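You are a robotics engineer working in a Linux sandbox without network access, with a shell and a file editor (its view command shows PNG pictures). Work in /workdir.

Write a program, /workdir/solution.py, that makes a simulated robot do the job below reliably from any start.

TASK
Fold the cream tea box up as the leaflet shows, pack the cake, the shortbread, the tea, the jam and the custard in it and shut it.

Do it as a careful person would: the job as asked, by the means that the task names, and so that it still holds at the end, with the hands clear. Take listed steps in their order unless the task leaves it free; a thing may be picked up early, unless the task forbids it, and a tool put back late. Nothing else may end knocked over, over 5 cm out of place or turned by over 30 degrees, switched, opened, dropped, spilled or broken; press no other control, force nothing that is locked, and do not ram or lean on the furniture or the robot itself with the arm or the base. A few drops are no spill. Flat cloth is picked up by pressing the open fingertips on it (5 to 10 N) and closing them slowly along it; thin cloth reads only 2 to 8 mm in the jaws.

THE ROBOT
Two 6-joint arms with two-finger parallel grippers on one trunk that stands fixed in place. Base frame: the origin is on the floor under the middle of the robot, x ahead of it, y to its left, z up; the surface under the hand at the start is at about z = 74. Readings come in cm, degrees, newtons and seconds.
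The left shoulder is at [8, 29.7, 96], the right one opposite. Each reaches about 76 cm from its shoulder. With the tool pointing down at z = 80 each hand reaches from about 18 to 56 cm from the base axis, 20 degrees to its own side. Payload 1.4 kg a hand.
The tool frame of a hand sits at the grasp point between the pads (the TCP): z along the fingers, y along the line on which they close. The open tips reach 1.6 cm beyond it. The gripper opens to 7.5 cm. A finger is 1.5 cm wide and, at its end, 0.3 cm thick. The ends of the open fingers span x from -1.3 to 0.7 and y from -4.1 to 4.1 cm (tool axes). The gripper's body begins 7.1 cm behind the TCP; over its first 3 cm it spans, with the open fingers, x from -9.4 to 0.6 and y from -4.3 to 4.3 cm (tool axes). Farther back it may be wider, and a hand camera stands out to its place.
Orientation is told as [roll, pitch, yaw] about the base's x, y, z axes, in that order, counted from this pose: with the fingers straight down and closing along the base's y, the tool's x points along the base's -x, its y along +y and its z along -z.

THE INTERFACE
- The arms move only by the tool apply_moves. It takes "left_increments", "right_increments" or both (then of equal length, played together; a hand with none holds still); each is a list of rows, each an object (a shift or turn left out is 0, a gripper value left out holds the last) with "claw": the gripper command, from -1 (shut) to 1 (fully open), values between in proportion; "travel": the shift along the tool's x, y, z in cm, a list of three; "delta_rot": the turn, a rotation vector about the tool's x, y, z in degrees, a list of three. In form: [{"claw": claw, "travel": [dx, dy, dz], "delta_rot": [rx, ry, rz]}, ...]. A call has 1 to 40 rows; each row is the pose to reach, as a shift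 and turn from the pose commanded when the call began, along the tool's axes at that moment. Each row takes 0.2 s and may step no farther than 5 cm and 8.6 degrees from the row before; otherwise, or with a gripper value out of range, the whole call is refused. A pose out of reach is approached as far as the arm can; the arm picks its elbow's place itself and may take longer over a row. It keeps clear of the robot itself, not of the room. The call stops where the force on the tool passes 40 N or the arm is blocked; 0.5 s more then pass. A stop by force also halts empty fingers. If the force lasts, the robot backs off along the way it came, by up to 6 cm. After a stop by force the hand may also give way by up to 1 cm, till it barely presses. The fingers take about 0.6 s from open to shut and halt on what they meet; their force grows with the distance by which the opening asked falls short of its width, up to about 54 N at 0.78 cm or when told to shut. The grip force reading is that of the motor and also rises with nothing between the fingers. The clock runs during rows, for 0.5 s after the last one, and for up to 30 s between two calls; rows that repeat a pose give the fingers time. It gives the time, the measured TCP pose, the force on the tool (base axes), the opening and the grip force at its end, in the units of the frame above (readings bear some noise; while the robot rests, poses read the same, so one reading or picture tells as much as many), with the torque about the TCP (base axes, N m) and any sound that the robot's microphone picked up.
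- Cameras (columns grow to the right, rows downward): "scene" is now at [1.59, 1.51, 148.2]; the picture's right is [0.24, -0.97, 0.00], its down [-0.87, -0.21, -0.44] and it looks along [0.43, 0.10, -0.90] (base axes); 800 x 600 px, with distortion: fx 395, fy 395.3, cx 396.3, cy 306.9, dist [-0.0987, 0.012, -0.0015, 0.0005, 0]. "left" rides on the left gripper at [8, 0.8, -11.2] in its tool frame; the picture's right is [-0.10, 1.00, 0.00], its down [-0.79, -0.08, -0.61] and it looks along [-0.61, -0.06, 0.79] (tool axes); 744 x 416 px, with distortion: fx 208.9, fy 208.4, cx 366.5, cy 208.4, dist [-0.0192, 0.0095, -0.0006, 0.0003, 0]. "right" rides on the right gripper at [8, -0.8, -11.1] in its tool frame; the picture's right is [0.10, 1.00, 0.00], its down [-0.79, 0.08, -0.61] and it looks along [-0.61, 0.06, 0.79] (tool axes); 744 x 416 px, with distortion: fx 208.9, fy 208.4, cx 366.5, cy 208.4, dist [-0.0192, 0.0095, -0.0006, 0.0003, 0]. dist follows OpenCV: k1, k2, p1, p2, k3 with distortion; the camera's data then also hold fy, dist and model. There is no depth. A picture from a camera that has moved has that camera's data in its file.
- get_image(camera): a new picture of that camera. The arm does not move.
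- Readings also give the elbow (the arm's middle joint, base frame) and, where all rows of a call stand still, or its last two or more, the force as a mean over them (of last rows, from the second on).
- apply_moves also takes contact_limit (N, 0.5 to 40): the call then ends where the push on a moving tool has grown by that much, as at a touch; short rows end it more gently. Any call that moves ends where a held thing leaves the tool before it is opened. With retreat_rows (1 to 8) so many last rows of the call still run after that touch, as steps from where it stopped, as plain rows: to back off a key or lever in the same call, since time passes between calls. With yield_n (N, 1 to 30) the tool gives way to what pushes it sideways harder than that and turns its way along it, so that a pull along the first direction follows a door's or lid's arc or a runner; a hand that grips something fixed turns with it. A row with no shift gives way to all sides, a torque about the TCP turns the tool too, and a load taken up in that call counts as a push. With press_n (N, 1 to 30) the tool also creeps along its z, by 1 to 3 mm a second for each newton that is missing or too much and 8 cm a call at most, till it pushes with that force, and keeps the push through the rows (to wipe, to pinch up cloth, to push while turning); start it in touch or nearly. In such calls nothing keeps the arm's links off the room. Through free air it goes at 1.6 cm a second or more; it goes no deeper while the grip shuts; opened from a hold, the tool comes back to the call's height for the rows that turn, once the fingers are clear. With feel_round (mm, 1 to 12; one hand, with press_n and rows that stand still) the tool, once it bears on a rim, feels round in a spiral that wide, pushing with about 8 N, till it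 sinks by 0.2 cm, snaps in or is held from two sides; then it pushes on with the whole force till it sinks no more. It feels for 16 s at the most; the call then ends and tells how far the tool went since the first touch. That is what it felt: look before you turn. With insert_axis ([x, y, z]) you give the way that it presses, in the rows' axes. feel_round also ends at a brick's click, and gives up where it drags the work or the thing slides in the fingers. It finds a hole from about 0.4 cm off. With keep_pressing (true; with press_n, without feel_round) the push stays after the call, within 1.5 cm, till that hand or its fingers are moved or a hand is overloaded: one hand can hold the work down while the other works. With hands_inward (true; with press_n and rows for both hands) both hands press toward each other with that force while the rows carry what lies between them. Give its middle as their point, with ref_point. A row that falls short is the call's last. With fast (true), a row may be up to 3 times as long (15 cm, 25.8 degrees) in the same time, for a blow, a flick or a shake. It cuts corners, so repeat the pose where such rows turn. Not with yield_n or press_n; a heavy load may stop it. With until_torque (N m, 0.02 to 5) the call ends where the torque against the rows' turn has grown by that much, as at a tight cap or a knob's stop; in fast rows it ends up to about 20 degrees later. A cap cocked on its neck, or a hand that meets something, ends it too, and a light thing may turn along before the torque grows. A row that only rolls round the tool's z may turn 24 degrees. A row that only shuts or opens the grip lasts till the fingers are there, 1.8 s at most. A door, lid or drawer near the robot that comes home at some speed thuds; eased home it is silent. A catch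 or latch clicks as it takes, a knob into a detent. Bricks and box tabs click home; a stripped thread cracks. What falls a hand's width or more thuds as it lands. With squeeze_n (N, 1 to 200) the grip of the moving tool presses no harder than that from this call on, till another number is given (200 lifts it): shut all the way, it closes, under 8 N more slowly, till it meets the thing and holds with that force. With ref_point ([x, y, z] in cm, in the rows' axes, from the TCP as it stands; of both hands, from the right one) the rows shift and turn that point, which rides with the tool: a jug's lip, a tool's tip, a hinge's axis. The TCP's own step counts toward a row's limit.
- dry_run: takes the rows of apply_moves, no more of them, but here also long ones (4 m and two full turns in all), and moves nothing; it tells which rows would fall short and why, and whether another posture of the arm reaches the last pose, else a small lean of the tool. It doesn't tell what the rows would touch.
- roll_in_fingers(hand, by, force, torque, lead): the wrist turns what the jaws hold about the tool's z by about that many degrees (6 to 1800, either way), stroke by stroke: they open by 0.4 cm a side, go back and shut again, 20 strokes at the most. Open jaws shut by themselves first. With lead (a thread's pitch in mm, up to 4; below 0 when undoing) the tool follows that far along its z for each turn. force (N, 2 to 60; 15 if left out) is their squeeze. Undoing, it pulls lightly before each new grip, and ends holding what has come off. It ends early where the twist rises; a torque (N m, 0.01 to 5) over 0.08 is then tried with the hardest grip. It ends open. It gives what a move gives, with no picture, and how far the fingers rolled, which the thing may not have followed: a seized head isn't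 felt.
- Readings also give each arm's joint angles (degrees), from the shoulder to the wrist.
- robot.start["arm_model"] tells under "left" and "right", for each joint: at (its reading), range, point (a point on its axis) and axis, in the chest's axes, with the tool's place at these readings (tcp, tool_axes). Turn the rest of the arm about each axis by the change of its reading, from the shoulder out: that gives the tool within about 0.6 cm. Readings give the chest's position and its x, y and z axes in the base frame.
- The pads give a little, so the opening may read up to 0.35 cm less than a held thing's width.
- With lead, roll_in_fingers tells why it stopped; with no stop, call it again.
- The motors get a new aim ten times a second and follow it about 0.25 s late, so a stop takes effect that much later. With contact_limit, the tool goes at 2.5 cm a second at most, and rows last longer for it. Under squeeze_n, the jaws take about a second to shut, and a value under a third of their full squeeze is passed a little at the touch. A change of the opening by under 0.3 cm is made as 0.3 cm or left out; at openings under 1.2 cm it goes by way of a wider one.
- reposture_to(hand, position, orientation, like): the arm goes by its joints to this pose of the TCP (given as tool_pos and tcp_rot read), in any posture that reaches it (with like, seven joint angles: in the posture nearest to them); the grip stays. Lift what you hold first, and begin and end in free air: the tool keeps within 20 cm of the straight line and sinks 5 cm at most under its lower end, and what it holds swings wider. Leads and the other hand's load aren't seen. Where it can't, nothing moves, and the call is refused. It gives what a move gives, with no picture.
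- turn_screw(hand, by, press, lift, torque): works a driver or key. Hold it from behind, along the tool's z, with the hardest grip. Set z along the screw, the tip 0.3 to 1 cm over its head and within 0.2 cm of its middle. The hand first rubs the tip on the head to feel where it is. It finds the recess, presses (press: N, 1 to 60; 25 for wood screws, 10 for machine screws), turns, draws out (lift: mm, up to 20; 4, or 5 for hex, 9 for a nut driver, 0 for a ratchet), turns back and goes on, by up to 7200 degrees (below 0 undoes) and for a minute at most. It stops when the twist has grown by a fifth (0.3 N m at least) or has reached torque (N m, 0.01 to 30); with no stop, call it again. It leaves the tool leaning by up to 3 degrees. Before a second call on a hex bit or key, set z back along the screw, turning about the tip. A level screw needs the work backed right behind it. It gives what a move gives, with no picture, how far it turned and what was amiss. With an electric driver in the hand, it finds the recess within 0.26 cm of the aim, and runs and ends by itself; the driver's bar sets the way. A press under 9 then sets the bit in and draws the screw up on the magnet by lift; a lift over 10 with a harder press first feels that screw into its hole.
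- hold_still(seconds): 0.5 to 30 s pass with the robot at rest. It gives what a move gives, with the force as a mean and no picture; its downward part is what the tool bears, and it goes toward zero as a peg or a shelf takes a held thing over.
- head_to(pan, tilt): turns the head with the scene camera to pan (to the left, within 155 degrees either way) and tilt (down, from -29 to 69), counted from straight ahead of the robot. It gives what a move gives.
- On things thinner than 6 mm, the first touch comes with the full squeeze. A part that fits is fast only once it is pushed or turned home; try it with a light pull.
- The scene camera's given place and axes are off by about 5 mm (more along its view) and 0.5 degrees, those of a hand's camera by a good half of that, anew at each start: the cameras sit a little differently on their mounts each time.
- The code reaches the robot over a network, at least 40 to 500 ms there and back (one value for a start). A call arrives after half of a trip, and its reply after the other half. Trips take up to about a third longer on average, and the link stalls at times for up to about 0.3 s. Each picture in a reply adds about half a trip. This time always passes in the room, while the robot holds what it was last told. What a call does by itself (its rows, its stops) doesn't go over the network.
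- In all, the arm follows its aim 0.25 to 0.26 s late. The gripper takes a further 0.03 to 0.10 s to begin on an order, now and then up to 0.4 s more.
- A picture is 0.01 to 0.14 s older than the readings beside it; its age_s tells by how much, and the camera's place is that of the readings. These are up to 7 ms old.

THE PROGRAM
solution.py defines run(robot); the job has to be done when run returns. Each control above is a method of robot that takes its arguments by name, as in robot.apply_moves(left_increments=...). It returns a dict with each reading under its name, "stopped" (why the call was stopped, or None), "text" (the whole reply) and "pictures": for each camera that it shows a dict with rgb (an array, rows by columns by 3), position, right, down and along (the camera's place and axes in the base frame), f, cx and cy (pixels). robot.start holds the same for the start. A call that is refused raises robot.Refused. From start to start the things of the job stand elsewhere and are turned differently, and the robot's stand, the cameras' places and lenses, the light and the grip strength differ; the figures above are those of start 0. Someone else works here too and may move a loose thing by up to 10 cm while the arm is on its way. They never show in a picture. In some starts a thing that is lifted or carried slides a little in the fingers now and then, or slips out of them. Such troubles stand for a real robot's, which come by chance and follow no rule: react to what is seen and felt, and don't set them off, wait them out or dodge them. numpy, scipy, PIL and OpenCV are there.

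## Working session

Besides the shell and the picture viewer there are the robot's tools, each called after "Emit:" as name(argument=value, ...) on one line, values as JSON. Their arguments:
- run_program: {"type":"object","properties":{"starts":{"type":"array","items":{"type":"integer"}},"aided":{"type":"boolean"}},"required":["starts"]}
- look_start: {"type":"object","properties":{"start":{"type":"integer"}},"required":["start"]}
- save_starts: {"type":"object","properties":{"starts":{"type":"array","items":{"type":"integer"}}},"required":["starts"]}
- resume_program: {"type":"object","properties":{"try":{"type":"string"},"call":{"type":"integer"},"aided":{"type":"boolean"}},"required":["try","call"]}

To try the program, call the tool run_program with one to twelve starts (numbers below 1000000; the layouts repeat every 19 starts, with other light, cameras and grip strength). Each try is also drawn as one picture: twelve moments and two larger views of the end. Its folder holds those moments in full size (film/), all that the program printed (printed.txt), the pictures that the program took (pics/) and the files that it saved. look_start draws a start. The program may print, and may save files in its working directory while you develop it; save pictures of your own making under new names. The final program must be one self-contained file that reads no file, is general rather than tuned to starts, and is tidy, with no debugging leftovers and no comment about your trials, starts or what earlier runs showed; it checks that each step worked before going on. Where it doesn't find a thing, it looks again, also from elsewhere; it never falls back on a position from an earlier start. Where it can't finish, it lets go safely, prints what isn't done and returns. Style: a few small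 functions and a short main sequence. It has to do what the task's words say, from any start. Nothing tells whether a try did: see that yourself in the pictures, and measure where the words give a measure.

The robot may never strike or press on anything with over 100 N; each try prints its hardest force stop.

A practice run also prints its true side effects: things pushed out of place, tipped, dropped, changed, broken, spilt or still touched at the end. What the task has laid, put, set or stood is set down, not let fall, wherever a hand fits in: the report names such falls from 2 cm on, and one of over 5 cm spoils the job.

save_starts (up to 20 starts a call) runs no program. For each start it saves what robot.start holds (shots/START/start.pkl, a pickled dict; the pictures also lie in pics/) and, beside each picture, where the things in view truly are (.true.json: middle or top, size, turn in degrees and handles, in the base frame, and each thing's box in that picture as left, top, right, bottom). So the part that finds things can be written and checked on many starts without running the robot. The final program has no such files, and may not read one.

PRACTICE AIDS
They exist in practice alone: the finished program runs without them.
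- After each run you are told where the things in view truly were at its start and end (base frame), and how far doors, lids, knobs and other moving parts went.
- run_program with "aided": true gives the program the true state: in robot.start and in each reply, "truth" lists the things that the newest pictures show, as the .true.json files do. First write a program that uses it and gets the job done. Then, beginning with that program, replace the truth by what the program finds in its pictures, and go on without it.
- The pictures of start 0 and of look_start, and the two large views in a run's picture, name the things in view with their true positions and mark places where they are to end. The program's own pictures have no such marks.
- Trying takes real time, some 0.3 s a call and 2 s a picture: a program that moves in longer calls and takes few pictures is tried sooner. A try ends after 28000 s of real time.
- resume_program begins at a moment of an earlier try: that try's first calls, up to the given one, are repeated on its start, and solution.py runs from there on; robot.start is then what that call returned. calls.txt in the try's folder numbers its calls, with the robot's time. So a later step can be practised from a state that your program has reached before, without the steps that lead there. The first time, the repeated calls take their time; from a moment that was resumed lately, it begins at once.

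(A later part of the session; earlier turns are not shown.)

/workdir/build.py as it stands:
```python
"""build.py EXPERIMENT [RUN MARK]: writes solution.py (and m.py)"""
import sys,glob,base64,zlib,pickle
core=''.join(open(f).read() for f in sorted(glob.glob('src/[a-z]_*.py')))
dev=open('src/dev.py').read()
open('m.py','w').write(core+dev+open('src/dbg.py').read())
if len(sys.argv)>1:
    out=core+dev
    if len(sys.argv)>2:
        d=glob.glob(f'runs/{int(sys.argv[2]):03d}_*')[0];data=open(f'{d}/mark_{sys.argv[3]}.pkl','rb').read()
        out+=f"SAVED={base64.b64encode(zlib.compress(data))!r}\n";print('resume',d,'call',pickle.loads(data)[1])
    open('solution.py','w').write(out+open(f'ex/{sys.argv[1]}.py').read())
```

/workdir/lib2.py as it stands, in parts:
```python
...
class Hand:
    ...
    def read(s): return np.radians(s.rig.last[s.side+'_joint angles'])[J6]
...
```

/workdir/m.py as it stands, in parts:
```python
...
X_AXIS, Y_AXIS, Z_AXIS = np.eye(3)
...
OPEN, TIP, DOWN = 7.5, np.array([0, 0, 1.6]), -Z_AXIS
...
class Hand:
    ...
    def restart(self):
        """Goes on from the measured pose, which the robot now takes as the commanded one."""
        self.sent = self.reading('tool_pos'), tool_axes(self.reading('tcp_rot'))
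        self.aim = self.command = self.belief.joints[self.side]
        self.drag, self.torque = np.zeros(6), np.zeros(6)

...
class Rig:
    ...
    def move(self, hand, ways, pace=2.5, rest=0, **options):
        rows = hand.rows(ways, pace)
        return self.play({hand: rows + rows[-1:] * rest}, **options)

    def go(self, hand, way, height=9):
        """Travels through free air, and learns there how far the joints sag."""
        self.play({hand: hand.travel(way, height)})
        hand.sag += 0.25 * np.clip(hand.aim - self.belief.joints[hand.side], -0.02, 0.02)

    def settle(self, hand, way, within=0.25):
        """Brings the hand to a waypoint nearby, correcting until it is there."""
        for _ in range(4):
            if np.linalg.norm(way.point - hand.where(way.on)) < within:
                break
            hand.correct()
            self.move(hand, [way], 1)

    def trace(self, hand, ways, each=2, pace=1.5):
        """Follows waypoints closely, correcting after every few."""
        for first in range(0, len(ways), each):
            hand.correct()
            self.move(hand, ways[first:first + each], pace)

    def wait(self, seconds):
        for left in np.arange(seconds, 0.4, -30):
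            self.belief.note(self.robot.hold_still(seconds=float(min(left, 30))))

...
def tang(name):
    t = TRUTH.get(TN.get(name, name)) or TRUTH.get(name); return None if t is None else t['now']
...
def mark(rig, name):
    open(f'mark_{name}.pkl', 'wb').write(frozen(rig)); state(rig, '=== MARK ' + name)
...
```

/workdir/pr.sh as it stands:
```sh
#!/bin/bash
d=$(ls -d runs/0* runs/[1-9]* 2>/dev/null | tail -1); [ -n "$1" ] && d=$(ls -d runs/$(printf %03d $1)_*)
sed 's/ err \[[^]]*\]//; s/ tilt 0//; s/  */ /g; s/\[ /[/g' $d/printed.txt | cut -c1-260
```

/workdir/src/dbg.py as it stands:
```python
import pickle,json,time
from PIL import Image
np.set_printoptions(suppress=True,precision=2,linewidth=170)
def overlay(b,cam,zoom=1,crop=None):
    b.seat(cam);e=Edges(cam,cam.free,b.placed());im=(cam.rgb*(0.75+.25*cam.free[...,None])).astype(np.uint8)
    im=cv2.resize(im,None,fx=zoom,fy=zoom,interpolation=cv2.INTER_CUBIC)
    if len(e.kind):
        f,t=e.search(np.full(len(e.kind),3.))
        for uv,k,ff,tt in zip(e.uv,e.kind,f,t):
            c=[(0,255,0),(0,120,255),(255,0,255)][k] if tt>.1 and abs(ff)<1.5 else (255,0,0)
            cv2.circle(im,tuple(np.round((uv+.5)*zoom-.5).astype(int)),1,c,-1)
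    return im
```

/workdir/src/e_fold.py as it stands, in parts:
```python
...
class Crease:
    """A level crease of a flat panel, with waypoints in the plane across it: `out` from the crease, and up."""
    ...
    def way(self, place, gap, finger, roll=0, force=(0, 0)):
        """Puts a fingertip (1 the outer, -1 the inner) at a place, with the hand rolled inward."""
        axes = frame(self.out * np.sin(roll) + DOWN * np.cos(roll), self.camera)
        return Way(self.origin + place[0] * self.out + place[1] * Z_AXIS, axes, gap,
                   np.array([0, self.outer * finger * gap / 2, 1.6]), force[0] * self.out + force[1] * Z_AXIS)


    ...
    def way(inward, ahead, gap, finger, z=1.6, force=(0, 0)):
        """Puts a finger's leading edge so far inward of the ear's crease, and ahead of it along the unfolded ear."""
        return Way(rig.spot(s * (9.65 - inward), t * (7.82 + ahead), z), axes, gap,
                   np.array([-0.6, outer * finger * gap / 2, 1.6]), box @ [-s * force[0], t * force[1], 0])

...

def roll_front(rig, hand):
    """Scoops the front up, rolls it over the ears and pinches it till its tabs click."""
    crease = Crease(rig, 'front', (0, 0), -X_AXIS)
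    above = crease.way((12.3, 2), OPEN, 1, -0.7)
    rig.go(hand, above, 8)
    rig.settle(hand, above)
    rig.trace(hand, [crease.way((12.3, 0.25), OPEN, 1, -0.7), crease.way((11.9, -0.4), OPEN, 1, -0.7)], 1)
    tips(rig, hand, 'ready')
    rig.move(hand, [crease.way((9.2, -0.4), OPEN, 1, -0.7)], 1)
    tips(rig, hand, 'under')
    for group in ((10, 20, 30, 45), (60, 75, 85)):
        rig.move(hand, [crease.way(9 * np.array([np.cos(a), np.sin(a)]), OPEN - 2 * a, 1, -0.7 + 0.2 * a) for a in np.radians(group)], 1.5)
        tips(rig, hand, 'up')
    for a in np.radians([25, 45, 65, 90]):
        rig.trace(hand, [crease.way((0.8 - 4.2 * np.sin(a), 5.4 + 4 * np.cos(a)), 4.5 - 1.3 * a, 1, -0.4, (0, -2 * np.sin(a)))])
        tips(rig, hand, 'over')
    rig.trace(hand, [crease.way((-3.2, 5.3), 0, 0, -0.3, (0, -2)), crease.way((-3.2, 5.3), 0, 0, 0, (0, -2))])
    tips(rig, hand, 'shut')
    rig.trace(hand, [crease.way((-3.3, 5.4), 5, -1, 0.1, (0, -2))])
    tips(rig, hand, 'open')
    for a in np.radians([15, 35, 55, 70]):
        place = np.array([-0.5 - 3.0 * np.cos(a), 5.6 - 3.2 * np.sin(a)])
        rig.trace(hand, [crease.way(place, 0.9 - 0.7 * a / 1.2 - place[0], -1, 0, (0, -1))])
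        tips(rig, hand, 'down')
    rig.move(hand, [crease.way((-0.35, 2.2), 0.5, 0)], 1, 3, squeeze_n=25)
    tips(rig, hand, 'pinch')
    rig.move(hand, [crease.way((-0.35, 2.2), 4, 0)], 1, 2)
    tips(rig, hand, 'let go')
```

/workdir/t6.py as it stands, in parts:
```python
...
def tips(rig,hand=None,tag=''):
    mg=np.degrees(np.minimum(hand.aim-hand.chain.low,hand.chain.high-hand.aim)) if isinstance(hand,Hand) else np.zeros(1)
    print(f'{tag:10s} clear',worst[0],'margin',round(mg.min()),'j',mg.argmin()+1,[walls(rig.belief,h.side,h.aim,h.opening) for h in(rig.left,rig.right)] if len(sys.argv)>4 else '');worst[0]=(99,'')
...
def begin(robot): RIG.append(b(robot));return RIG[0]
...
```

Emit:
resume_program(try="033_start9", call=159, aided=true)

```text
start 9: the program ran to its end; ended at 460 s after 18 calls; force stops 0; side effects: teabox is still touched; teabox front is still touched; picture: runs/034_start9/film.png
truly, at the start (base frame, cm): cream tea box middle [39.3, -10.7, 74.1], turned 177.0 degrees; cake middle [24.3, 31.7, 75.2], turned 40.0 degrees; cream tea box inside top [39.3, -10.8, 74.3], turned 177.0 degrees; shortbread middle [30.7, 14.3, 75.0], turned -126.0 degrees; tea middle [47.9, 35.7, 74.9], turned -82.0 degrees; jam middle [53.3, 17.2, 75.0], turned -121.0 degrees; custard middle [43.6, 19.3, 75.2], turned 138.0 degrees; cream tea box right front ear middle [27.6, 0.7, 74.1], turned to -0.0 degrees (shut 90.0, open 0.0); cream tea box right side middle [27.0, -10.0, 74.1], turned to 0.0 degrees (shut 90.0, open 0.0); cream tea box front wall middle [39.9, 0.1, 74.1], turned to -0.0 degrees (shut 90.0, open 0.0); cream tea box wall top middle [40.1, 3.1, 74.1], turned to -0.0 degrees (shut 90.0, open 0.0); cream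 tea box right back ear middle [26.4, -20.7, 74.1], turned to 0.0 degrees (shut 90.0, open 0.0); cream tea box inner wall middle [40.2, 6.1, 74.1], turned to -0.0 degrees (shut 90.0, open 0.0); cream tea box back wall middle [38.7, -21.5, 74.1], turned to -0.0 degrees (shut 90.0, open 0.0); cream tea box left front ear middle [52.2, -0.6, 74.1], turned to -0.0 degrees (shut 90.0, open 0.0); cream tea box left side middle [51.6, -11.4, 74.1], turned to 0.0 degrees (shut 90.0, open 0.0)
truly, at the end (base frame, cm): cream tea box middle [38.2, -10.5, 74.1], turned 177.0 degrees; cake middle [24.3, 31.7, 75.2], turned 40.0 degrees; cream tea box inside top [38.2, -10.7, 74.3], turned 177.0 degrees; shortbread middle [30.7, 14.3, 75.0], turned -126.0 degrees; tea middle [47.9, 35.7, 74.9], turned -82.0 degrees; cream tea box wall top middle [38.7, -0.6, 79.5], turned to 35.3 degrees (shut 90.0, open 0.0); cream tea box front wall middle [38.7, -1.4, 76.7], turned to 69.9 degrees (shut 90.0, open 0.0); cream tea box inner wall middle [38.6, -2.0, 82.1], turned to 14.5 degrees (shut 90.0, open 0.0); cream tea box back wall middle [37.8, -21.3, 74.1], turned to 0.0 degrees (shut 90.0, open 0.0); cream tea box right back ear middle [30.9, -17.7, 77.0], turned to 95.0 degrees (shut 90.0, open 0.0); cream tea box left front ear middle [45.7, -2.8, 77.1], turned to 86.0 degrees (shut 90.0, open 0.0); cream tea box right front ear middle [31.7, -2.2, 77.0], turned to 86.6 degrees (shut 90.0, open 0.0); cream tea box left back ear middle [44.9, -18.4, 77.1], turned to 94.2 degrees (shut 90.0, open 0.0); cream tea box right side middle [28.4, -10.1, 76.8], turned to 84.9 degrees (shut 90.0, open 0.0); cream tea box left side middle [48.2, -11.0, 76.8], turned to 83.3 degrees (shut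 90.0, open 0.0); cream tea box lid middle [37.3, -31.6, 74.2], turned to -0.0 degrees (shut 90.0, open 0.0)
truly, parts that move: cream tea box right front ear turns from 90 (shut) to 0 (open) degrees: -0 at the start, -0 to 102.2 on the way, 86.6 at the end; cream tea box right side turns from 90 (shut) to 0 (open) degrees: 0 at the start, 0 to 85.2 on the way, 84.9 at the end; cream tea box front wall turns from 90 (shut) to 0 (open) degrees: -0 at the start, -0 to 91.5 on the way, 69.9 at the end; cream tea box wall top turns from 90 (shut) to 0 (open) degrees: -0 at the start, -0 to 63.1 on the way, 35.3 at the end; cream tea box right back ear turns from 90 (shut) to 0 (open) degrees: 0 at the start, 0 to 95.1 on the way, 95 at the end; cream tea box inner wall turns from 90 (shut) to 0 (open) degrees: -0 at the start, -1.1 to 32.8 on the way, 14.5 at the end; cream tea box back wall turns from 90 (shut) to 0 (open) degrees: -0 at the start, -0 to 4.8 on the way, 0 at the end; cream tea box left front ear turns from 90 (shut) to 0 (open) degrees: -0 at the start, -0 to 99.3 on the way, 86 at the end
? LFE:90 LBE:94 RS:84 RFE:88 RBE:95
over l aim [-0.   4.4  9.1] tips [0.  5.9 8.6] [ 0.   2.7 10. ] F [-5.1  6.6  1.5] w 3.47 0.8  | 167 [ 38.3 -10.5  -3. ] err [0.6 0.7 1. ] tilt 0 front:90 top:25 inner:5 LS:81? LFE:93 LBE:94 RS:84 RFE:92 RBE:95
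over l aim [-0.   3.8  7.8] tips [-0.   4.8  8. ] [0.  1.9 9.3] F [-5.5  5.9  4.3] w 3.17 0.0  | 168 [ 38.3 -10.5  -3. ] err [0.6 0.7 1. ] tilt 0 front:91 top:37 inner:10 LS:81? LFE:95 LBE:94 RS:84 RFE:95 RBE:95
over l aim [-0.   3.6  6. ] tips [0.  3.9 6.6] [0.  1.7 7.6] F [-0.4  1.4  7.6] w 2.46 0.1  | 169 [ 38.3 -10.5  -3. ] err [0.6 0.7 1. ] tilt 0 front:92 top:54 inner:16 LS:81? LFE:99 LBE:94 RS:84 RFE:102 RBE:95
shut l aim [-0.   5.   5.4] tips [0.  3.8 5.4] F [-6.   4.6  4.9] w 0.0 38.9  | 170 [ 38.3 -10.5  -3. ] err [0.6 0.7 1. ] tilt 0 front:91 top:57 inner:33 LS:81? LFE:98 LBE:94 RS:84 RFE:98 RBE:95
open l aim [-0.   7.3  5.7] tips [-0.4 11.9  5. ] [-0.4  7.   4.2] F [ 5.  -1.8  1.8] w 5.04 0.9  | 171 [ 38.3 -10.5  -3. ] err [0.6 0.7 1. ] tilt 0 front:27 top:63 inner:24 LS:81? LFE:85 LBE:94 RS:85 RFE:86 RBE:95
down l aim [-0.   6.8  4.9] tips [-0.6 11.6  4.6] [-0.6  7.4  4.2] F [ 7.  -4.8  2.2] w 4.21 1.3  | 172 [ 38.3 -10.5  -3. ] err [0.6 0.7 1. ] tilt 0 front:48 top:42 inner:15 LS:81? LFE:85 LBE:94 RS:85 RFE:86 RBE:95
down l aim [-0.   6.9  3.9] tips [-0.6 10.4  5. ] [-0.6  6.9  4.8] F [ 6.7 -0.5  5.4] w 3.52 1.9  | 173 [ 38.3 -10.5  -3. ] err [0.6 0.7 1. ] tilt 0 front:59 top:42 inner:15 LS:81? LFE:85 LBE:94 RS:85 RFE:86 RBE:95
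down l aim [-0.   7.2  3.1] tips [-0.7 10.4  4.8] [-0.7  7.8  4.6] F [ 4.2  3.1 12.1] w 2.6 3.2  | 174 [ 38.3 -10.5  -3. ] err [0.6 0.7 1. ] tilt 0 front:59 top:45 inner:14 LS:81? LFE:85 LBE:94 RS:85 RFE:86 RBE:95
down l aim [-0.   7.5  2.7] tips [-0.7 11.5  3.7] [-0.7  9.8  3.5] F [ 2.7  6.9 12.8] w 1.77 5.0  | 175 [ 38.3 -10.5  -3. ] err [0.6 0.7 1. ] tilt 0 front:42 top:56 inner:14 LS:81? LFE:85 LBE:94 RS:85 RFE:86 RBE:95
pinch l aim [-0.   7.8  2.3] tips [-0.7 12.3  3.1] [-0.7 11.7  3. ] F [4.  6.4 7.2] w 0.57 4.8  | 176 [ 38.2 -10.5  -3. ] err [0.7 0.7 1. ] tilt 0 front:31 top:58 inner:14 LS:81? LFE:85 LBE:94 RS:85 RFE:86 RBE:95
let go l aim [-0.   7.8  2.3] tips [-0.4  9.9  2.6] [-0.5  5.8  2.6] F [-2.   2.8  3.5] w 4.07 0.7  | 177 [ 38.2 -10.5  -3. ] err [0.7 0.7 1. ] tilt 0 front:70 top:35 inner:14 LS:81? LFE:86 LBE:94 RS:85 RFE:87 RBE:95
=== MARK pinch | 177 [ 38.2 -10.5  -3. ] err [0.7 0.7 1. ] tilt 0 front:70 top:35 inner:14 LS:81? LFE:86 LBE:94 RS:85 RFE:87 RBE:95
```

```bash
cd /workdir; ./pr.sh | head -5
```

```text
ready l aim [-0. 17.2 2.2] tips [0.2 19.9 -0.2] [0.2 14.3 4.5] F [-0.2 0.9 1.9] w 7.27 0.2 | 162 [38.3 -10.5 -3. ] top:11 inner:-1 LS:81? LFE:90 LBE:94 RS:84 RFE:86 RBE:95
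under l aim [-0. 14.5 2.2] tips [0.2 17.8 -0.4] [0.3 12.2 4.3] F [-4.7 4.9 4.8] w 7.29 0.1 | 163 [38.3 -10.5 -3. ] top:14 inner:0 LS:81? LFE:90 LBE:94 RS:84 RFE:86 RBE:95
up l aim [-0. 12. 8.] tips [0.3 15.1 5.7] [0.3 10. 8.7] F [1.1 2.2 -3.7] w 5.96 0.9 | 164 [38.3 -10.6 -3. ] tilt 5 front:15 top:29 inner:7 back:5 LS:81? LFE:90 LBE:94 RS:84 RFE:86 RBE:95
up l aim [-0. 6.8 10. ] tips [0.3 9.4 8.9] [0.2 5.2 10.6] F [-4.6 5.7 -0.3] w 4.55 0.7 | 165 [38.3 -10.5 -3. ] tilt 3 front:66 top:26 inner:6 back:3 LS:81? LFE:90 LBE:94 RS:84 RFE:86 RBE:95
over l aim [-0. 5.4 9.9] tips [0.1 7.6 8.8] [0.1 3.9 10.2] F [-4.9 4.7 0.2] w 3.98 0.5 | 166 [38.3 -10.5 -3. ] front:80 top:25 inner:5 LS:81? LFE:90 LBE:94 RS:84 RFE:88 RBE:95
```

```bash
cd /workdir; python3 - <<'E'
s=open('src/e_fold.py').read()
a=s.index('def roll_front')
s=s[:a]+'''def scoop_front(rig, hand):
    """Scoops the front up with the outer finger and bends it over the ears."""
    crease = Crease(rig, 'front', (0, 0), -X_AXIS)
    above = crease.way((12.3, 2), OPEN, 1, -0.7)
    rig.go(hand, above, 8)
    rig.settle(hand, above)
    rig.trace(hand, [crease.way((12.3, 0.25), OPEN, 1, -0.7), crease.way((11.9, -0.4), OPEN, 1, -0.7)], 1)
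    tips(rig, hand, 'ready')
    rig.move(hand, [crease.way((9.2, -0.4), OPEN, 1, -0.7)], 1)
    tips(rig, hand, 'under')
    rig.move(hand, [crease.way(9 * np.array([np.cos(a), np.sin(a)]), OPEN - 2 * a, 1, -0.7 + 0.2 * a)
                    for a in np.radians([10, 20, 30, 45, 60, 75, 85])], 1.5)
    tips(rig, hand, 'up')
    arc = [crease.way((0.8 - 4.2 * np.sin(a), 5.4 + 4 * np.cos(a)), 4.5, 1, -0.4) for a in np.radians([25, 45, 65, 85])]
    rig.trace(hand, arc)
    tips(rig, hand, 'over')
    rig.wait(3)
    rig.move(hand, arc[::-1] + [crease.way((4, 9), 4.5, 1, -0.4), crease.way((6, 12), 4.5, 1, -0.4)])
    tips(rig, hand, 'off')


def roll_front(rig, hand):
    """Rolls the inner wall over the ears with the inner finger, and pinches it till its tabs click."""
    crease = Crease(rig, 'front', (0, 0), -X_AXIS)
    above = crease.way((7.5, 11.5), 5.5, -1)
    rig.go(hand, above, 12)
    rig.settle(hand, above)
    rig.trace(hand, [crease.way(place, 5.5, -1) for place in ((7, 7.6), (4, 7.6), (1.5, 8.3), (0, 8.6))])
    tips(rig, hand, 'behind')
    for a in np.radians([25, 45, 65, 90]):
        rig.trace(hand, [crease.way((0.5 - 3.8 * np.sin(a), 5.4 + 3.5 * np.cos(a)), 5.5, -1, 0, (0, -2 * np.sin(a)))])
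        tips(rig, hand, 'over')
    for a in np.radians([15, 35, 55, 70]):
        place = np.array([-0.5 - 3.0 * np.cos(a), 5.4 - 3.2 * np.sin(a)])
        rig.trace(hand, [crease.way(place, 0.9 - 0.7 * a / 1.2 - place[0], -1, 0, (0, -2))])
        tips(rig, hand, 'down')
    rig.move(hand, [crease.way((-0.35, 2.0), 0.5, 0)], 1, 3, squeeze_n=25)
    tips(rig, hand, 'pinch')
    rig.move(hand, [crease.way((-0.35, 2.0), 4, 0)], 1, 2)
    tips(rig, hand, 'let go')
'''
open('src/e_fold.py','w').write(s)
E
cat > ex/e9.py <<'E'
def run(robot):
    rig = begin(robot); L, R = rig.left, rig.right
    crease = Crease(rig, 'front', (0, 0), -X_AXIS)
    rig.move(L, [crease.way((-0.5, 3), 7.5, 0), crease.way((-0.5, 12), 7.5, 0)]); tips(rig, L, 'up')
    mark(rig, 'scooped')
    roll_front(rig, L)
    mark(rig, 'pinch')
E
python3 build.py e9 34 pinch; python3 t6.py e9 34 pinch
```

```text
resume runs/034_start9 call 177
up         clear (np.float64(0.1), 'L.r2-R.f1') margin 13 j 4 
scooped    clear (99, '') margin 0 j 1 
behind     clear (np.float64(4.6), 'L.f2-R.r1') margin 22 j 4 
over       clear (np.float64(5.2), 'L.r2-R.r1') margin 20 j 4 
over       clear (np.float64(3.8), 'L.r2-R.r1') margin 20 j 4 
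over       clear (np.float64(2.8), 'L.r2-R.r1') margin 20 j 4 
over       clear (np.float64(2.6), 'L.r2-R.r1') margin 22 j 4 
down       clear (np.float64(2.5), 'L.r2-R.r1') margin 22 j 4 
down       clear (np.float64(2.8), 'L.r2-R.f1') margin 24 j 4 
down       clear (np.float64(3.4), 'L.r2-R.f1') margin 26 j 4 
down       clear (np.float64(3.9), 'L.r2-R.f1') margin 27 j 4 
pinch      clear (np.float64(4.6), 'L.body-R.r1') margin 28 j 4 
let go     clear (np.float64(3.2), 'L.r2-R.f1') margin 28 j 4 
pinch      clear (99, '') margin 0 j 1 
robot s 21.199999999999978 cpu 0.6869585514068604
```

Emit:
resume_program(try="034_start9", call=177, aided=true)

```text
start 9: the program ran to its end; ended at 480 s after 15 calls; force stops 0; side effects: teabox is still touched; teabox inner is still touched; picture: runs/035_start9/film.png
truly, at the start (base frame, cm): cream tea box middle [39.3, -10.7, 74.1], turned 177.0 degrees; cake middle [24.3, 31.7, 75.2], turned 40.0 degrees; cream tea box inside top [39.3, -10.8, 74.3], turned 177.0 degrees; shortbread middle [30.7, 14.3, 75.0], turned -126.0 degrees; tea middle [47.9, 35.7, 74.9], turned -82.0 degrees; jam middle [53.3, 17.2, 75.0], turned -121.0 degrees; custard middle [43.6, 19.3, 75.2], turned 138.0 degrees; cream tea box right front ear middle [27.6, 0.7, 74.1], turned to -0.0 degrees (shut 90.0, open 0.0); cream tea box right side middle [27.0, -10.0, 74.1], turned to 0.0 degrees (shut 90.0, open 0.0); cream tea box front wall middle [39.9, 0.1, 74.1], turned to -0.0 degrees (shut 90.0, open 0.0); cream tea box wall top middle [40.1, 3.1, 74.1], turned to -0.0 degrees (shut 90.0, open 0.0); cream tea box right back ear middle [26.4, -20.7, 74.1], turned to 0.0 degrees (shut 90.0, open 0.0); cream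 tea box inner wall middle [40.2, 6.1, 74.1], turned to -0.0 degrees (shut 90.0, open 0.0); cream tea box back wall middle [38.7, -21.5, 74.1], turned to -0.0 degrees (shut 90.0, open 0.0); cream tea box left front ear middle [52.2, -0.6, 74.1], turned to -0.0 degrees (shut 90.0, open 0.0); cream tea box left side middle [51.6, -11.4, 74.1], turned to 0.0 degrees (shut 90.0, open 0.0)
truly, at the end (base frame, cm): cream tea box middle [38.2, -10.5, 74.1], turned 177.0 degrees; cake middle [24.3, 31.7, 75.2], turned 40.0 degrees; cream tea box inside top [38.2, -10.6, 74.3], turned 177.0 degrees; shortbread middle [30.7, 14.3, 75.0], turned -126.0 degrees; tea middle [47.9, 35.7, 74.9], turned -82.0 degrees; jam middle [53.3, 17.2, 75.0], turned -121.0 degrees; custard middle [43.6, 19.3, 75.2], turned 138.0 degrees; cream tea box wall top middle [38.6, -2.7, 79.6], turned to 71.9 degrees (shut 90.0, open 0.0); cream tea box back wall middle [37.7, -21.3, 74.2], turned to 0.0 degrees (shut 90.0, open 0.0); cream tea box inner wall middle [38.5, -5.6, 79.4], turned to 23.3 degrees (shut 90.0, open 0.0); cream tea box front wall middle [38.6, -2.3, 76.8], turned to 90.7 degrees (shut 90.0, open 0.0); cream tea box right back ear middle [31.0, -17.7, 77.0], turned to 95.0 degrees (shut 90.0, open 0.0); cream tea box left front ear middle [45.5, -3.3, 77.0], turned to 97.2 degrees (shut 90.0, open 0.0); cream tea box right front ear middle [31.7, -2.7, 77.0], turned to 96.8 degrees (shut 90.0, open 0.0); cream tea box left back ear middle [44.8, -18.4, 77.0], turned to 94.1 degrees (shut 90.0, open 0.0); cream tea box right side middle [28.4, -10.0, 76.8], turned to 86.5 degrees (shut 90.0, open 0.0)
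truly, parts that move: cream tea box right front ear turns from 90 (shut) to 0 (open) degrees: -0 at the start, -0 to 102.2 on the way, 96.8 at the end; cream tea box right side turns from 90 (shut) to 0 (open) degrees: 0 at the start, 0 to 86.5 on the way, 86.5 at the end; cream tea box front wall turns from 90 (shut) to 0 (open) degrees: -0 at the start, -0 to 91.5 on the way, 90.7 at the end; cream tea box wall top turns from 90 (shut) to 0 (open) degrees: -0 at the start, -0 to 71.9 on the way, 71.9 at the end; cream tea box right back ear turns from 90 (shut) to 0 (open) degrees: 0 at the start, 0 to 95.1 on the way, 95 at the end; cream tea box inner wall turns from 90 (shut) to 0 (open) degrees: -0 at the start, -1.1 to 32.8 on the way, 23.3 at the end; cream tea box back wall turns from 90 (shut) to 0 (open) degrees: -0 at the start, -0 to 4.8 on the way, 0 at the end; cream tea box left front ear turns from 90 (shut) to 0 (open) degrees: -0 at the start, -0 to 99.3 on the way, 97.2 at the end
 LFE:86 LBE:94 RS:85 RFE:86 RBE:95
behind l aim [-0.  10.9  8.7] tips [ 0.3 13.8  8.9] [0.3 8.3 8.9] F [-4.7  6.   0.5] w 5.5 0.0  | 182 [ 38.2 -10.5  -3. ] err [0.7 0.7 1. ] tilt 0 front:66 top:40 inner:15 LS:83? LFE:86 LBE:94 RS:85 RFE:86 RBE:95
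over l aim [-0.   9.8  8.7] tips [-0.2 12.6  8.5] [-0.2  7.1  8.5] F [-5.6  4.8  0.4] w 5.5 0.0  | 183 [ 38.2 -10.5  -3. ] err [0.7 0.7 1. ] tilt 0 front:71 top:45 inner:17 LS:83? LFE:86 LBE:94 RS:85 RFE:87 RBE:95
over l aim [-0.   8.7  8. ] tips [-0.1 11.6  8. ] [-0.1  6.1  7.9] F [-6.3  6.5  0.6] w 5.5 0.1  | 184 [ 38.2 -10.5  -3. ] err [0.7 0.7 1. ] tilt 0 front:74 top:51 inner:19 LS:83? LFE:87 LBE:94 RS:85 RFE:87 RBE:95
over l aim [-0.  8.  7.] tips [-0.1 10.6  7. ] [-0.1  5.1  7. ] F [-6.6  5.6  0.8] w 5.5 0.0  | 185 [ 38.2 -10.5  -3. ] err [0.7 0.7 1. ] tilt 0 front:77 top:59 inner:22 LS:83? LFE:87 LBE:94 RS:85 RFE:88 RBE:95
over l aim [-0.   7.6  5.5] tips [-0.1  9.8  5.8] [-0.1  4.3  5.9] F [-0.3  1.4  4.6] w 5.5 0.0  | 186 [ 38.2 -10.5  -3. ] err [0.7 0.7 1. ] tilt 0 front:82 top:64 inner:28 LS:83? LFE:91 LBE:94 RS:85 RFE:88 RBE:95
down l aim [-0.   6.8  4.7] tips [-0.1  8.2  5.1] [-0.1  4.1  5.2] F [-5.6  5.1  4.7] w 4.14 1.6  | 187 [ 38.2 -10.5  -3. ] err [0.7 0.7 1. ] tilt 0 front:88 top:67 inner:29 LS:83? LFE:96 LBE:94 RS:85 RFE:93 RBE:95
down l aim [-0.   6.9  3.7] tips [0.1 8.2 5. ] [0.2 4.7 5.1] F [ 3.5 -5.1 13. ] w 3.54 1.9  | 188 [ 38.2 -10.5  -3. ] err [0.7 0.7 1. ] tilt 0 front:90 top:66 inner:28 LS:83? LFE:96 LBE:94 RS:85 RFE:96 RBE:95
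down l aim [-0.   7.2  2.9] tips [0.1 8.2 4.9] [0.1 5.5 5. ] F [ 1.8 -3.8 18. ] w 2.67 2.7  | 189 [ 38.2 -10.5  -3. ] err [0.7 0.7 1. ] tilt 0 front:90 top:67 inner:28 LS:83? LFE:97 LBE:94 RS:86 RFE:96 RBE:95
down l aim [-0.   7.5  2.5] tips [0.1 8.2 4.8] [0.1 6.3 4.9] F [-1.  -0.5 17.8] w 1.91 10.6  | 190 [ 38.2 -10.5  -3. ] err [0.7 0.7 1. ] tilt 0 front:91 top:67 inner:31 LS:83? LFE:97 LBE:94 RS:86 RFE:97 RBE:95
pinch l aim [-0.   7.8  2.1] tips [0.2 7.7 5.1] [0.2 7.2 5.1] F [-1.4 -1.1 13.7] w 0.53 3.3  | 191 [ 38.2 -10.5  -3. ] err [0.7 0.7 1. ] tilt 0 front:90 top:70 inner:20 LS:83? LFE:97 LBE:94 RS:86 RFE:96 RBE:95
let go l aim [-0.   7.8  2.1] tips [ 0.1 10.7  5.1] [0.  6.7 5. ] F [-0.5  0.9 13.6] w 3.98 0.2  | 192 [ 38.2 -10.5  -3. ] err [0.7 0.7 1. ] tilt 0 front:91 top:72 inner:23 LS:83? LFE:97 LBE:94 RS:86 RFE:97 RBE:95
=== MARK pinch | 192 [ 38.2 -10.5  -3. ] err [0.7 0.7 1. ] tilt 0 front:91 top:72 inner:23 LS:83? LFE:97 LBE:94 RS:86 RFE:97 RBE:95
```

```bash
cd /workdir; ./pr.sh | head -5
```

```text
up l aim [-0. 7.7 12.1] tips [-0.3 10.1 10.5] [-0.4 2.6 10.9] F [1. 0.4 -1.5] w 7.5 0.1 | 178 [38.2 -10.5 -3. ] front:50 top:35 inner:14 LS:81? LFE:86 LBE:94 RS:85 RFE:86 RBE:95
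=== MARK scooped | 178 [38.2 -10.5 -3. ] front:50 top:35 inner:14 LS:81? LFE:86 LBE:94 RS:85 RFE:86 RBE:95
behind l aim [-0. 10.9 8.7] tips [0.3 13.8 8.9] [0.3 8.3 8.9] F [-4.7 6. 0.5] w 5.5 0.0 | 182 [38.2 -10.5 -3. ] front:66 top:40 inner:15 LS:83? LFE:86 LBE:94 RS:85 RFE:86 RBE:95
over l aim [-0. 9.8 8.7] tips [-0.2 12.6 8.5] [-0.2 7.1 8.5] F [-5.6 4.8 0.4] w 5.5 0.0 | 183 [38.2 -10.5 -3. ] front:71 top:45 inner:17 LS:83? LFE:86 LBE:94 RS:85 RFE:87 RBE:95
over l aim [-0. 8.7 8. ] tips [-0.1 11.6 8. ] [-0.1 6.1 7.9] F [-6.3 6.5 0.6] w 5.5 0.1 | 184 [38.2 -10.5 -3. ] front:74 top:51 inner:19 LS:83? LFE:87 LBE:94 RS:85 RFE:87 RBE:95
```

```bash
cd /workdir; python3 - <<'E'
s=open('src/e_fold.py').read()
s=s.replace("rig.trace(hand, [crease.way(place, 0.9 - 0.7 * a / 1.2 - place[0], -1, 0, (0, -2))])","rig.trace(hand, [crease.way(place, np.interp(a, (0.6, 1.22), (2.2, 1.0)) - place[0], -1, 0, (0, -2))])")
s=s.replace("    above = crease.way((7.5, 11.5), 5.5, -1)\n    rig.go(hand, above, 12)\n    rig.settle(hand, above)\n    rig.trace(hand, [crease.way(place, 5.5, -1) for place in ((7, 7.6), (4, 7.6), (1.5, 8.3), (0, 8.6))])","    above = crease.way((7.5, 11.5), 6, -1)\n    rig.go(hand, above, 12)\n    rig.settle(hand, above)\n    rig.trace(hand, [crease.way(place, 6, -1) for place in ((7, 7.6), (4, 7.6), (1.5, 8.3), (0, 8.6))])")
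s=s.replace("5.4 + 3.5 * np.cos(a)), 5.5, -1","5.4 + 3.5 * np.cos(a)), 6, -1")
open('src/e_fold.py','w').write(s)
E
cat > ex/e9.py <<'E'
def run(robot):
    rig = begin(robot); L, R = rig.left, rig.right
    roll_front(rig, L)
    mark(rig, 'pinch')
E
python3 build.py e9 35 scooped
```

```text
resume runs/035_start9 call 178
```

Emit:
resume_program(try="035_start9", call=178, aided=true)

```text
start 9: the program ran to its end; ended at 482 s after 15 calls; force stops 0; side effects: teabox is still touched; teabox inner is still touched; picture: runs/036_start9/film.png
truly, at the start (base frame, cm): cream tea box middle [39.3, -10.7, 74.1], turned 177.0 degrees; cake middle [24.3, 31.7, 75.2], turned 40.0 degrees; cream tea box inside top [39.3, -10.8, 74.3], turned 177.0 degrees; shortbread middle [30.7, 14.3, 75.0], turned -126.0 degrees; tea middle [47.9, 35.7, 74.9], turned -82.0 degrees; jam middle [53.3, 17.2, 75.0], turned -121.0 degrees; custard middle [43.6, 19.3, 75.2], turned 138.0 degrees; cream tea box right front ear middle [27.6, 0.7, 74.1], turned to -0.0 degrees (shut 90.0, open 0.0); cream tea box right side middle [27.0, -10.0, 74.1], turned to 0.0 degrees (shut 90.0, open 0.0); cream tea box front wall middle [39.9, 0.1, 74.1], turned to -0.0 degrees (shut 90.0, open 0.0); cream tea box wall top middle [40.1, 3.1, 74.1], turned to -0.0 degrees (shut 90.0, open 0.0); cream tea box right back ear middle [26.4, -20.7, 74.1], turned to 0.0 degrees (shut 90.0, open 0.0); cream tea box inner wall middle [40.2, 6.1, 74.1], turned to -0.0 degrees (shut 90.0, open 0.0); cream tea box back wall middle [38.7, -21.5, 74.1], turned to -0.0 degrees (shut 90.0, open 0.0); cream tea box left front ear middle [52.2, -0.6, 74.1], turned to -0.0 degrees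 (shut 90.0, open 0.0); cream tea box left side middle [51.6, -11.4, 74.1], turned to 0.0 degrees (shut 90.0, open 0.0)
truly, at the end (base frame, cm): cream tea box middle [38.2, -10.4, 74.1], turned 177.0 degrees; cake middle [24.3, 31.7, 75.2], turned 40.0 degrees; cream tea box inside top [38.2, -10.6, 74.3], turned 177.0 degrees; shortbread middle [30.7, 14.3, 75.0], turned -126.0 degrees; tea middle [47.9, 35.7, 74.9], turned -82.0 degrees; jam middle [53.3, 17.2, 75.0], turned -121.0 degrees; custard middle [43.6, 19.3, 75.2], turned 138.0 degrees; cream tea box wall top middle [38.6, -2.4, 79.5], turned to 87.5 degrees (shut 90.0, open 0.0); cream tea box front wall middle [38.7, -2.2, 76.8], turned to 88.0 degrees (shut 90.0, open 0.0); cream tea box inner wall middle [38.5, -4.3, 77.4], turned to 58.8 degrees (shut 90.0, open 0.0); cream tea box back wall middle [37.7, -21.2, 74.1], turned to -0.0 degrees (shut 90.0, open 0.0); cream tea box right back ear middle [31.1, -17.6, 76.8], turned to 95.0 degrees (shut 90.0, open 0.0); cream tea box left front ear middle [45.4, -2.9, 76.8], turned to 89.5 degrees (shut 90.0, open 0.0); cream tea box right front ear middle [31.9, -2.2, 76.8], turned to 89.5 degrees (shut 90.0, open 0.0); cream tea box left back ear middle [44.6, -18.3, 76.8], turned to 94.1 degrees (shut 90.0, open 0.0); cream tea box right side middle [28.6, -9.9, 76.8], turned to 89.3 degrees (shut 90.0, open 0.0)
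truly, parts that move: cream tea box right front ear turns from 90 (shut) to 0 (open) degrees: -0 at the start, -0 to 89.6 on the way, 89.5 at the end; cream tea box right side turns from 90 (shut) to 0 (open) degrees: 0 at the start, 0 to 89.7 on the way, 89.3 at the end; cream tea box front wall turns from 90 (shut) to 0 (open) degrees: -0 at the start, -0 to 88.9 on the way, 88 at the end; cream tea box wall top turns from 90 (shut) to 0 (open) degrees: -0 at the start, -0 to 91.6 on the way, 87.5 at the end; cream tea box right back ear turns from 90 (shut) to 0 (open) degrees: 0 at the start, 0 to 95 on the way, 95 at the end; cream tea box inner wall turns from 90 (shut) to 0 (open) degrees: -0 at the start, -0 to 70.3 on the way, 58.8 at the end; cream tea box back wall turns from 90 (shut) to 0 (open) degrees: -0 at the start, -0 to -0 on the way, -0 at the end; cream tea box left front ear turns from 90 (shut) to 0 (open) degrees: -0 at the start, -0 to 93.6 on the way, 89.5 at the end
  0.5] w 5.98 0.1  | 183 [ 38.2 -10.5  -3. ] err [0.7 0.7 1. ] tilt 0 front:66 top:39 inner:14 LS:83? LFE:86 LBE:94 RS:85 RFE:86 RBE:95
over l aim [-0.  10.   8.7] tips [-0.1 13.   8.6] [-0.1  7.1  8.6] F [-6.5  5.9  0.2] w 5.98 0.0  | 184 [ 38.2 -10.5  -3. ] err [0.7 0.7 1. ] tilt 0 front:72 top:43 inner:16 LS:83? LFE:86 LBE:94 RS:85 RFE:87 RBE:95
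over l aim [-0.  9.  8.] tips [-0.1 12.   8. ] [-0.1  6.1  8. ] F [-5.9  5.8 -0.3] w 5.98 0.1  | 185 [ 38.2 -10.5  -3. ] err [0.7 0.7 1. ] tilt 0 front:75 top:50 inner:19 LS:83? LFE:87 LBE:94 RS:85 RFE:87 RBE:95
over l aim [-0.   8.2  7. ] tips [-0.1 10.9  7. ] [-0.1  4.9  6.9] F [-6.   5.8  0.3] w 6.0 0.0  | 186 [ 38.2 -10.5  -3. ] err [0.7 0.7 1. ] tilt 0 front:80 top:58 inner:22 LS:83? LFE:88 LBE:94 RS:85 RFE:88 RBE:95
over l aim [-0.   7.9  5.5] tips [-0.1 10.4  5.9] [-0.1  4.4  6. ] F [-1.4  1.3  5.2] w 6.0 0.0  | 187 [ 38.2 -10.5  -3. ] err [0.7 0.7 1. ] tilt 0 front:81 top:64 inner:27 LS:83? LFE:90 LBE:94 RS:85 RFE:88 RBE:95
down l aim [-0.   7.6  4.7] tips [-0.   9.7  4.8] [-0.   4.1  5. ] F [-3.5  3.1  5.2] w 5.61 0.4  | 188 [ 38.2 -10.4  -3. ] err [0.7 0.6 1. ] tilt 0 front:85 top:68 inner:32 LS:83? LFE:94 LBE:94 RS:85 RFE:90 RBE:95
down l aim [-0.   7.8  3.7] tips [0.1 9.4 4. ] [0.1 4.4 4.1] F [-2.3  0.7  5.4] w 5.04 0.9  | 189 [ 38.2 -10.4  -3. ] err [0.7 0.6 1. ] tilt 0 front:85 top:76 inner:36 LS:83? LFE:92 LBE:94 RS:87 RFE:89 RBE:95
down l aim [-0.   7.8  2.9] tips [0.2 8.9 2.7] [0.2 5.1 2.8] F [ 0.7 -2.7  5.9] w 3.8 0.9  | 190 [ 38.2 -10.4  -3. ] err [0.7 0.6 1. ] tilt 0 front:88 top:91 inner:40 LS:83? LFE:90 LBE:94 RS:89 RFE:90 RBE:95
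   !! 191 ['stopped in row 1 (left hand): the held thing left the tool; the commanded pose is now the measured one']
down l aim [0.1 7.3 2.6] tips [0.1 8.6 2.5] [0.1 6.  2.6] F [0.2 0.5 1.7] w 2.55 2.0  | 191 [ 38.2 -10.4  -3. ] err [0.7 0.6 1. ] tilt 0 front:88 top:89 inner:59 LS:83? LFE:90 LBE:94 RS:89 RFE:90 RBE:95
pinch l aim [-0.   7.8  2.2] tips [0.1 8.7 2.4] [0.1 6.9 2.4] F [-4.8  1.5  4.6] w 1.73 23.8  | 192 [ 38.2 -10.4  -3. ] err [0.7 0.6 1. ] tilt 0 front:89 top:92 inner:70 LS:83? LFE:90 LBE:94 RS:90 RFE:90 RBE:95
let go l aim [-0.   7.8  2.2] tips [ 0.1 10.   2.4] [0.1 6.  2.4] F [-5.4  3.8  4.7] w 4.05 0.4  | 193 [ 38.2 -10.4  -3. ] err [0.7 0.6 1. ] tilt 0 front:88 top:88 inner:59 LS:83? LFE:90 LBE:94 RS:89 RFE:90 RBE:95
=== MARK pinch | 193 [ 38.2 -10.4  -3. ] err [0.7 0.6 1. ] tilt 0 front:88 top:88 inner:59 LS:83? LFE:90 LBE:94 RS:89 RFE:90 RBE:95
```

```bash
cd /workdir; cat > ex/e9.py <<'E'
def run(robot):
    rig = begin(robot); L, R = rig.left, rig.right
    for h in (L, R): h.restart()
    crease = Crease(rig, 'front', (0, 0), -X_AXIS)
    rig.move(L, [crease.way((-3.0, 3.4), 5, -1), crease.way((-4.3, 3.6), 6, -1)], 1, squeeze_n=200); tips(rig, L, 'back')
    for a in np.radians([35, 50, 65]):
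        place = np.array([-0.6 - 4.2 * np.cos(a), 5.0 - 4.2 * np.sin(a)])
        rig.trace(L, [crease.way(place, 1.3 - place[0], -1, 0, (0, -2))])
        tips(rig, L, 'down')
    for n in (10, 16, 22, 28, 35, 45, 200):
        rig.move(L, [crease.way((-0.35, 0.9), 0, 0)], 1, 6, squeeze_n=n)
        tips(rig, L, f'pinch {n}')
        if tang('inner') > 85: break
    rig.move(L, [crease.way((-0.35, 0.9), 4, 0)], 1, 2)
    tips(rig, L, 'let go')
    mark(rig, 'pinch')
E
python3 build.py e9 36 pinch
```

```text
resume runs/036_start9 call 193
```

Emit:
resume_program(try="036_start9", call=193, aided=true)

```text
start 9: the program ran to its end; ended at 492 s after 6 calls; force stops 0; side effects: teabox front is still touched; teabox inner is still touched; teabox back is still touched; picture: runs/037_start9/film.png
truly, at the start (base frame, cm): cream tea box middle [39.3, -10.7, 74.1], turned 177.0 degrees; cake middle [24.3, 31.7, 75.2], turned 40.0 degrees; cream tea box inside top [39.3, -10.8, 74.3], turned 177.0 degrees; shortbread middle [30.7, 14.3, 75.0], turned -126.0 degrees; tea middle [47.9, 35.7, 74.9], turned -82.0 degrees; jam middle [53.3, 17.2, 75.0], turned -121.0 degrees; custard middle [43.6, 19.3, 75.2], turned 138.0 degrees; cream tea box right front ear middle [27.6, 0.7, 74.1], turned to -0.0 degrees (shut 90.0, open 0.0); cream tea box right side middle [27.0, -10.0, 74.1], turned to 0.0 degrees (shut 90.0, open 0.0); cream tea box front wall middle [39.9, 0.1, 74.1], turned to -0.0 degrees (shut 90.0, open 0.0); cream tea box wall top middle [40.1, 3.1, 74.1], turned to -0.0 degrees (shut 90.0, open 0.0); cream tea box right back ear middle [26.4, -20.7, 74.1], turned to 0.0 degrees (shut 90.0, open 0.0); cream tea box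 inner wall middle [40.2, 6.1, 74.1], turned to -0.0 degrees (shut 90.0, open 0.0); cream tea box back wall middle [38.7, -21.5, 74.1], turned to -0.0 degrees (shut 90.0, open 0.0); cream tea box left front ear middle [52.2, -0.6, 74.1], turned to -0.0 degrees (shut 90.0, open 0.0); cream tea box left side middle [51.6, -11.4, 74.1], turned to 0.0 degrees (shut 90.0, open 0.0)
truly, at the end (base frame, cm): cream tea box middle [38.1, -8.9, 74.1], turned 176.0 degrees; cake middle [24.3, 31.7, 75.2], turned 40.0 degrees; cream tea box inside top [38.1, -9.1, 74.3], turned 176.0 degrees; shortbread middle [30.7, 14.3, 75.0], turned -126.0 degrees; tea middle [47.9, 35.7, 74.9], turned -82.0 degrees; jam middle [53.3, 17.2, 75.0], turned -121.0 degrees; custard middle [43.6, 19.3, 75.2], turned 138.0 degrees; cream tea box front wall middle [38.6, -0.4, 76.8], turned to 83.3 degrees (shut 90.0, open 0.0); cream tea box inner wall middle [38.5, -2.5, 78.6], turned to 106.7 degrees (shut 90.0, open 0.0); cream tea box back wall middle [37.4, -19.7, 74.1], turned to -0.0 degrees (shut 90.0, open 0.0); cream tea box wall top middle [38.6, -0.2, 79.8], turned to 25.2 degrees (shut 90.0, open 0.0); cream tea box right back ear middle [30.9, -16.0, 76.8], turned to 94.8 degrees (shut 90.0, open 0.0); cream tea box left front ear middle [45.3, -1.5, 76.8], turned to 89.2 degrees (shut 90.0, open 0.0); cream tea box right front ear middle [31.9, -0.6, 76.8], turned to 89.2 degrees (shut 90.0, open 0.0); cream tea box left back ear middle [44.4, -16.9, 76.8], turned to 93.9 degrees (shut 90.0, open 0.0); cream tea box left side middle [47.8, -9.5, 76.8], turned to 89.4 degrees (shut 90.0, open 0.0)
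truly, parts that move: cream tea box right front ear turns from 90 (shut) to 0 (open) degrees: -0 at the start, -0 to 89.6 on the way, 89.2 at the end; cream tea box right side turns from 90 (shut) to 0 (open) degrees: 0 at the start, 0 to 89.7 on the way, 89.3 at the end; cream tea box front wall turns from 90 (shut) to 0 (open) degrees: -0 at the start, -0 to 88.9 on the way, 83.3 at the end; cream tea box wall top turns from 90 (shut) to 0 (open) degrees: -0 at the start, -0 to 91.6 on the way, 25.2 at the end; cream tea box right back ear turns from 90 (shut) to 0 (open) degrees: 0 at the start, 0 to 95 on the way, 94.8 at the end; cream tea box inner wall turns from 90 (shut) to 0 (open) degrees: -0 at the start, -0 to 123 on the way, 106.7 at the end; cream tea box back wall turns from 90 (shut) to 0 (open) degrees: -0 at the start, -0 to -0 on the way, -0 at the end; cream tea box left front ear turns from 90 (shut) to 0 (open) degrees: -0 at the start, -0 to 93.6 on the way, 89.2 at the end
back l aim [-0.   6.9  3.7] tips [-0.1 11.6  2.1] [-0.   5.6  1.7] F [-5.3  4.5  2.4] w 6.0 0.1  | 194 [38.2 -9.8 -3. ] err [ 0.7 -0.   1. ] tilt 0 front:88 top:86 inner:58 LS:83? LFE:89 LBE:94 RS:89 RFE:90 RBE:95
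down l aim [-0.   6.8  2.7] tips [-0.4 10.5  1.2] [-0.4  5.2  1. ] F [ 3.1 -2.4  0.5] w 5.31 0.6  | 195 [38.2 -8.9 -2. ] err [ 0.7 -0.9  0. ] tilt 0 front:84 top:75 inner:50 LS:89 LFE:89 LBE:94 RS:89? RFE:89 RBE:95
down l aim [-0.   7.2  1.9] tips [-0.3 10.6  1.1] [-0.3  5.8  0.9] F [ 7.2 -6.   1.8] w 4.83 12.4  | 196 [38.1 -8.9 -3. ] err [ 0.8 -0.9  1. ] tilt 0 front:82 top:42 inner:86 LS:89 LFE:89 LBE:94 RS:89? RFE:89 RBE:95
down l aim [-0.   7.6  1.3] tips [-0.2 10.3  1.1] [-0.2  6.   0.9] F [ 4.5 -6.3  3.7] w 4.32 42.4  | 197 [38.1 -8.9 -3. ] err [ 0.8 -0.9  1. ] tilt 0 front:84 top:4 inner:123 LS:89 LFE:89 LBE:94 RS:89? RFE:89 RBE:95
pinch 10 l aim [-0.   7.8  1.1] tips [-0.2 10.4  0.7] [-0.2  6.   0.6] F [ 5.6 -4.7  1.7] w 4.37 8.2  | 198 [38.1 -8.9 -4. ] err [ 0.8 -0.9  2. ] tilt 0 front:83 top:24 inner:108 LS:89 LFE:89 LBE:94 RS:89? RFE:89 RBE:95
let go l aim [-0.   7.8  1.1] tips [-0.2 10.4  0.6] [-0.2  6.   0.6] F [ 3.9 -5.2  0.5] w 4.37 7.9  | 199 [38.1 -8.9 -4. ] err [ 0.8 -0.9  2. ] tilt 0 front:83 top:25 inner:107 LS:89 LFE:89 LBE:94 RS:89? RFE:89 RBE:95
=== MARK pinch | 199 [38.1 -8.9 -4. ] err [ 0.8 -0.9  2. ] tilt 0 front:83 top:25 inner:107 LS:89 LFE:89 LBE:94 RS:89? RFE:89 RBE:95
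```

```bash
cd /workdir; sed -i '/for h in (L, R): h.restart()/d' ex/e9.py; sed -i "s/if tang('inner') > 85: break/if tang('inner') + tang('top') > 174: break/" ex/e9.py
python3 build.py e9 36 pinch
```

```text
resume runs/036_start9 call 193
```

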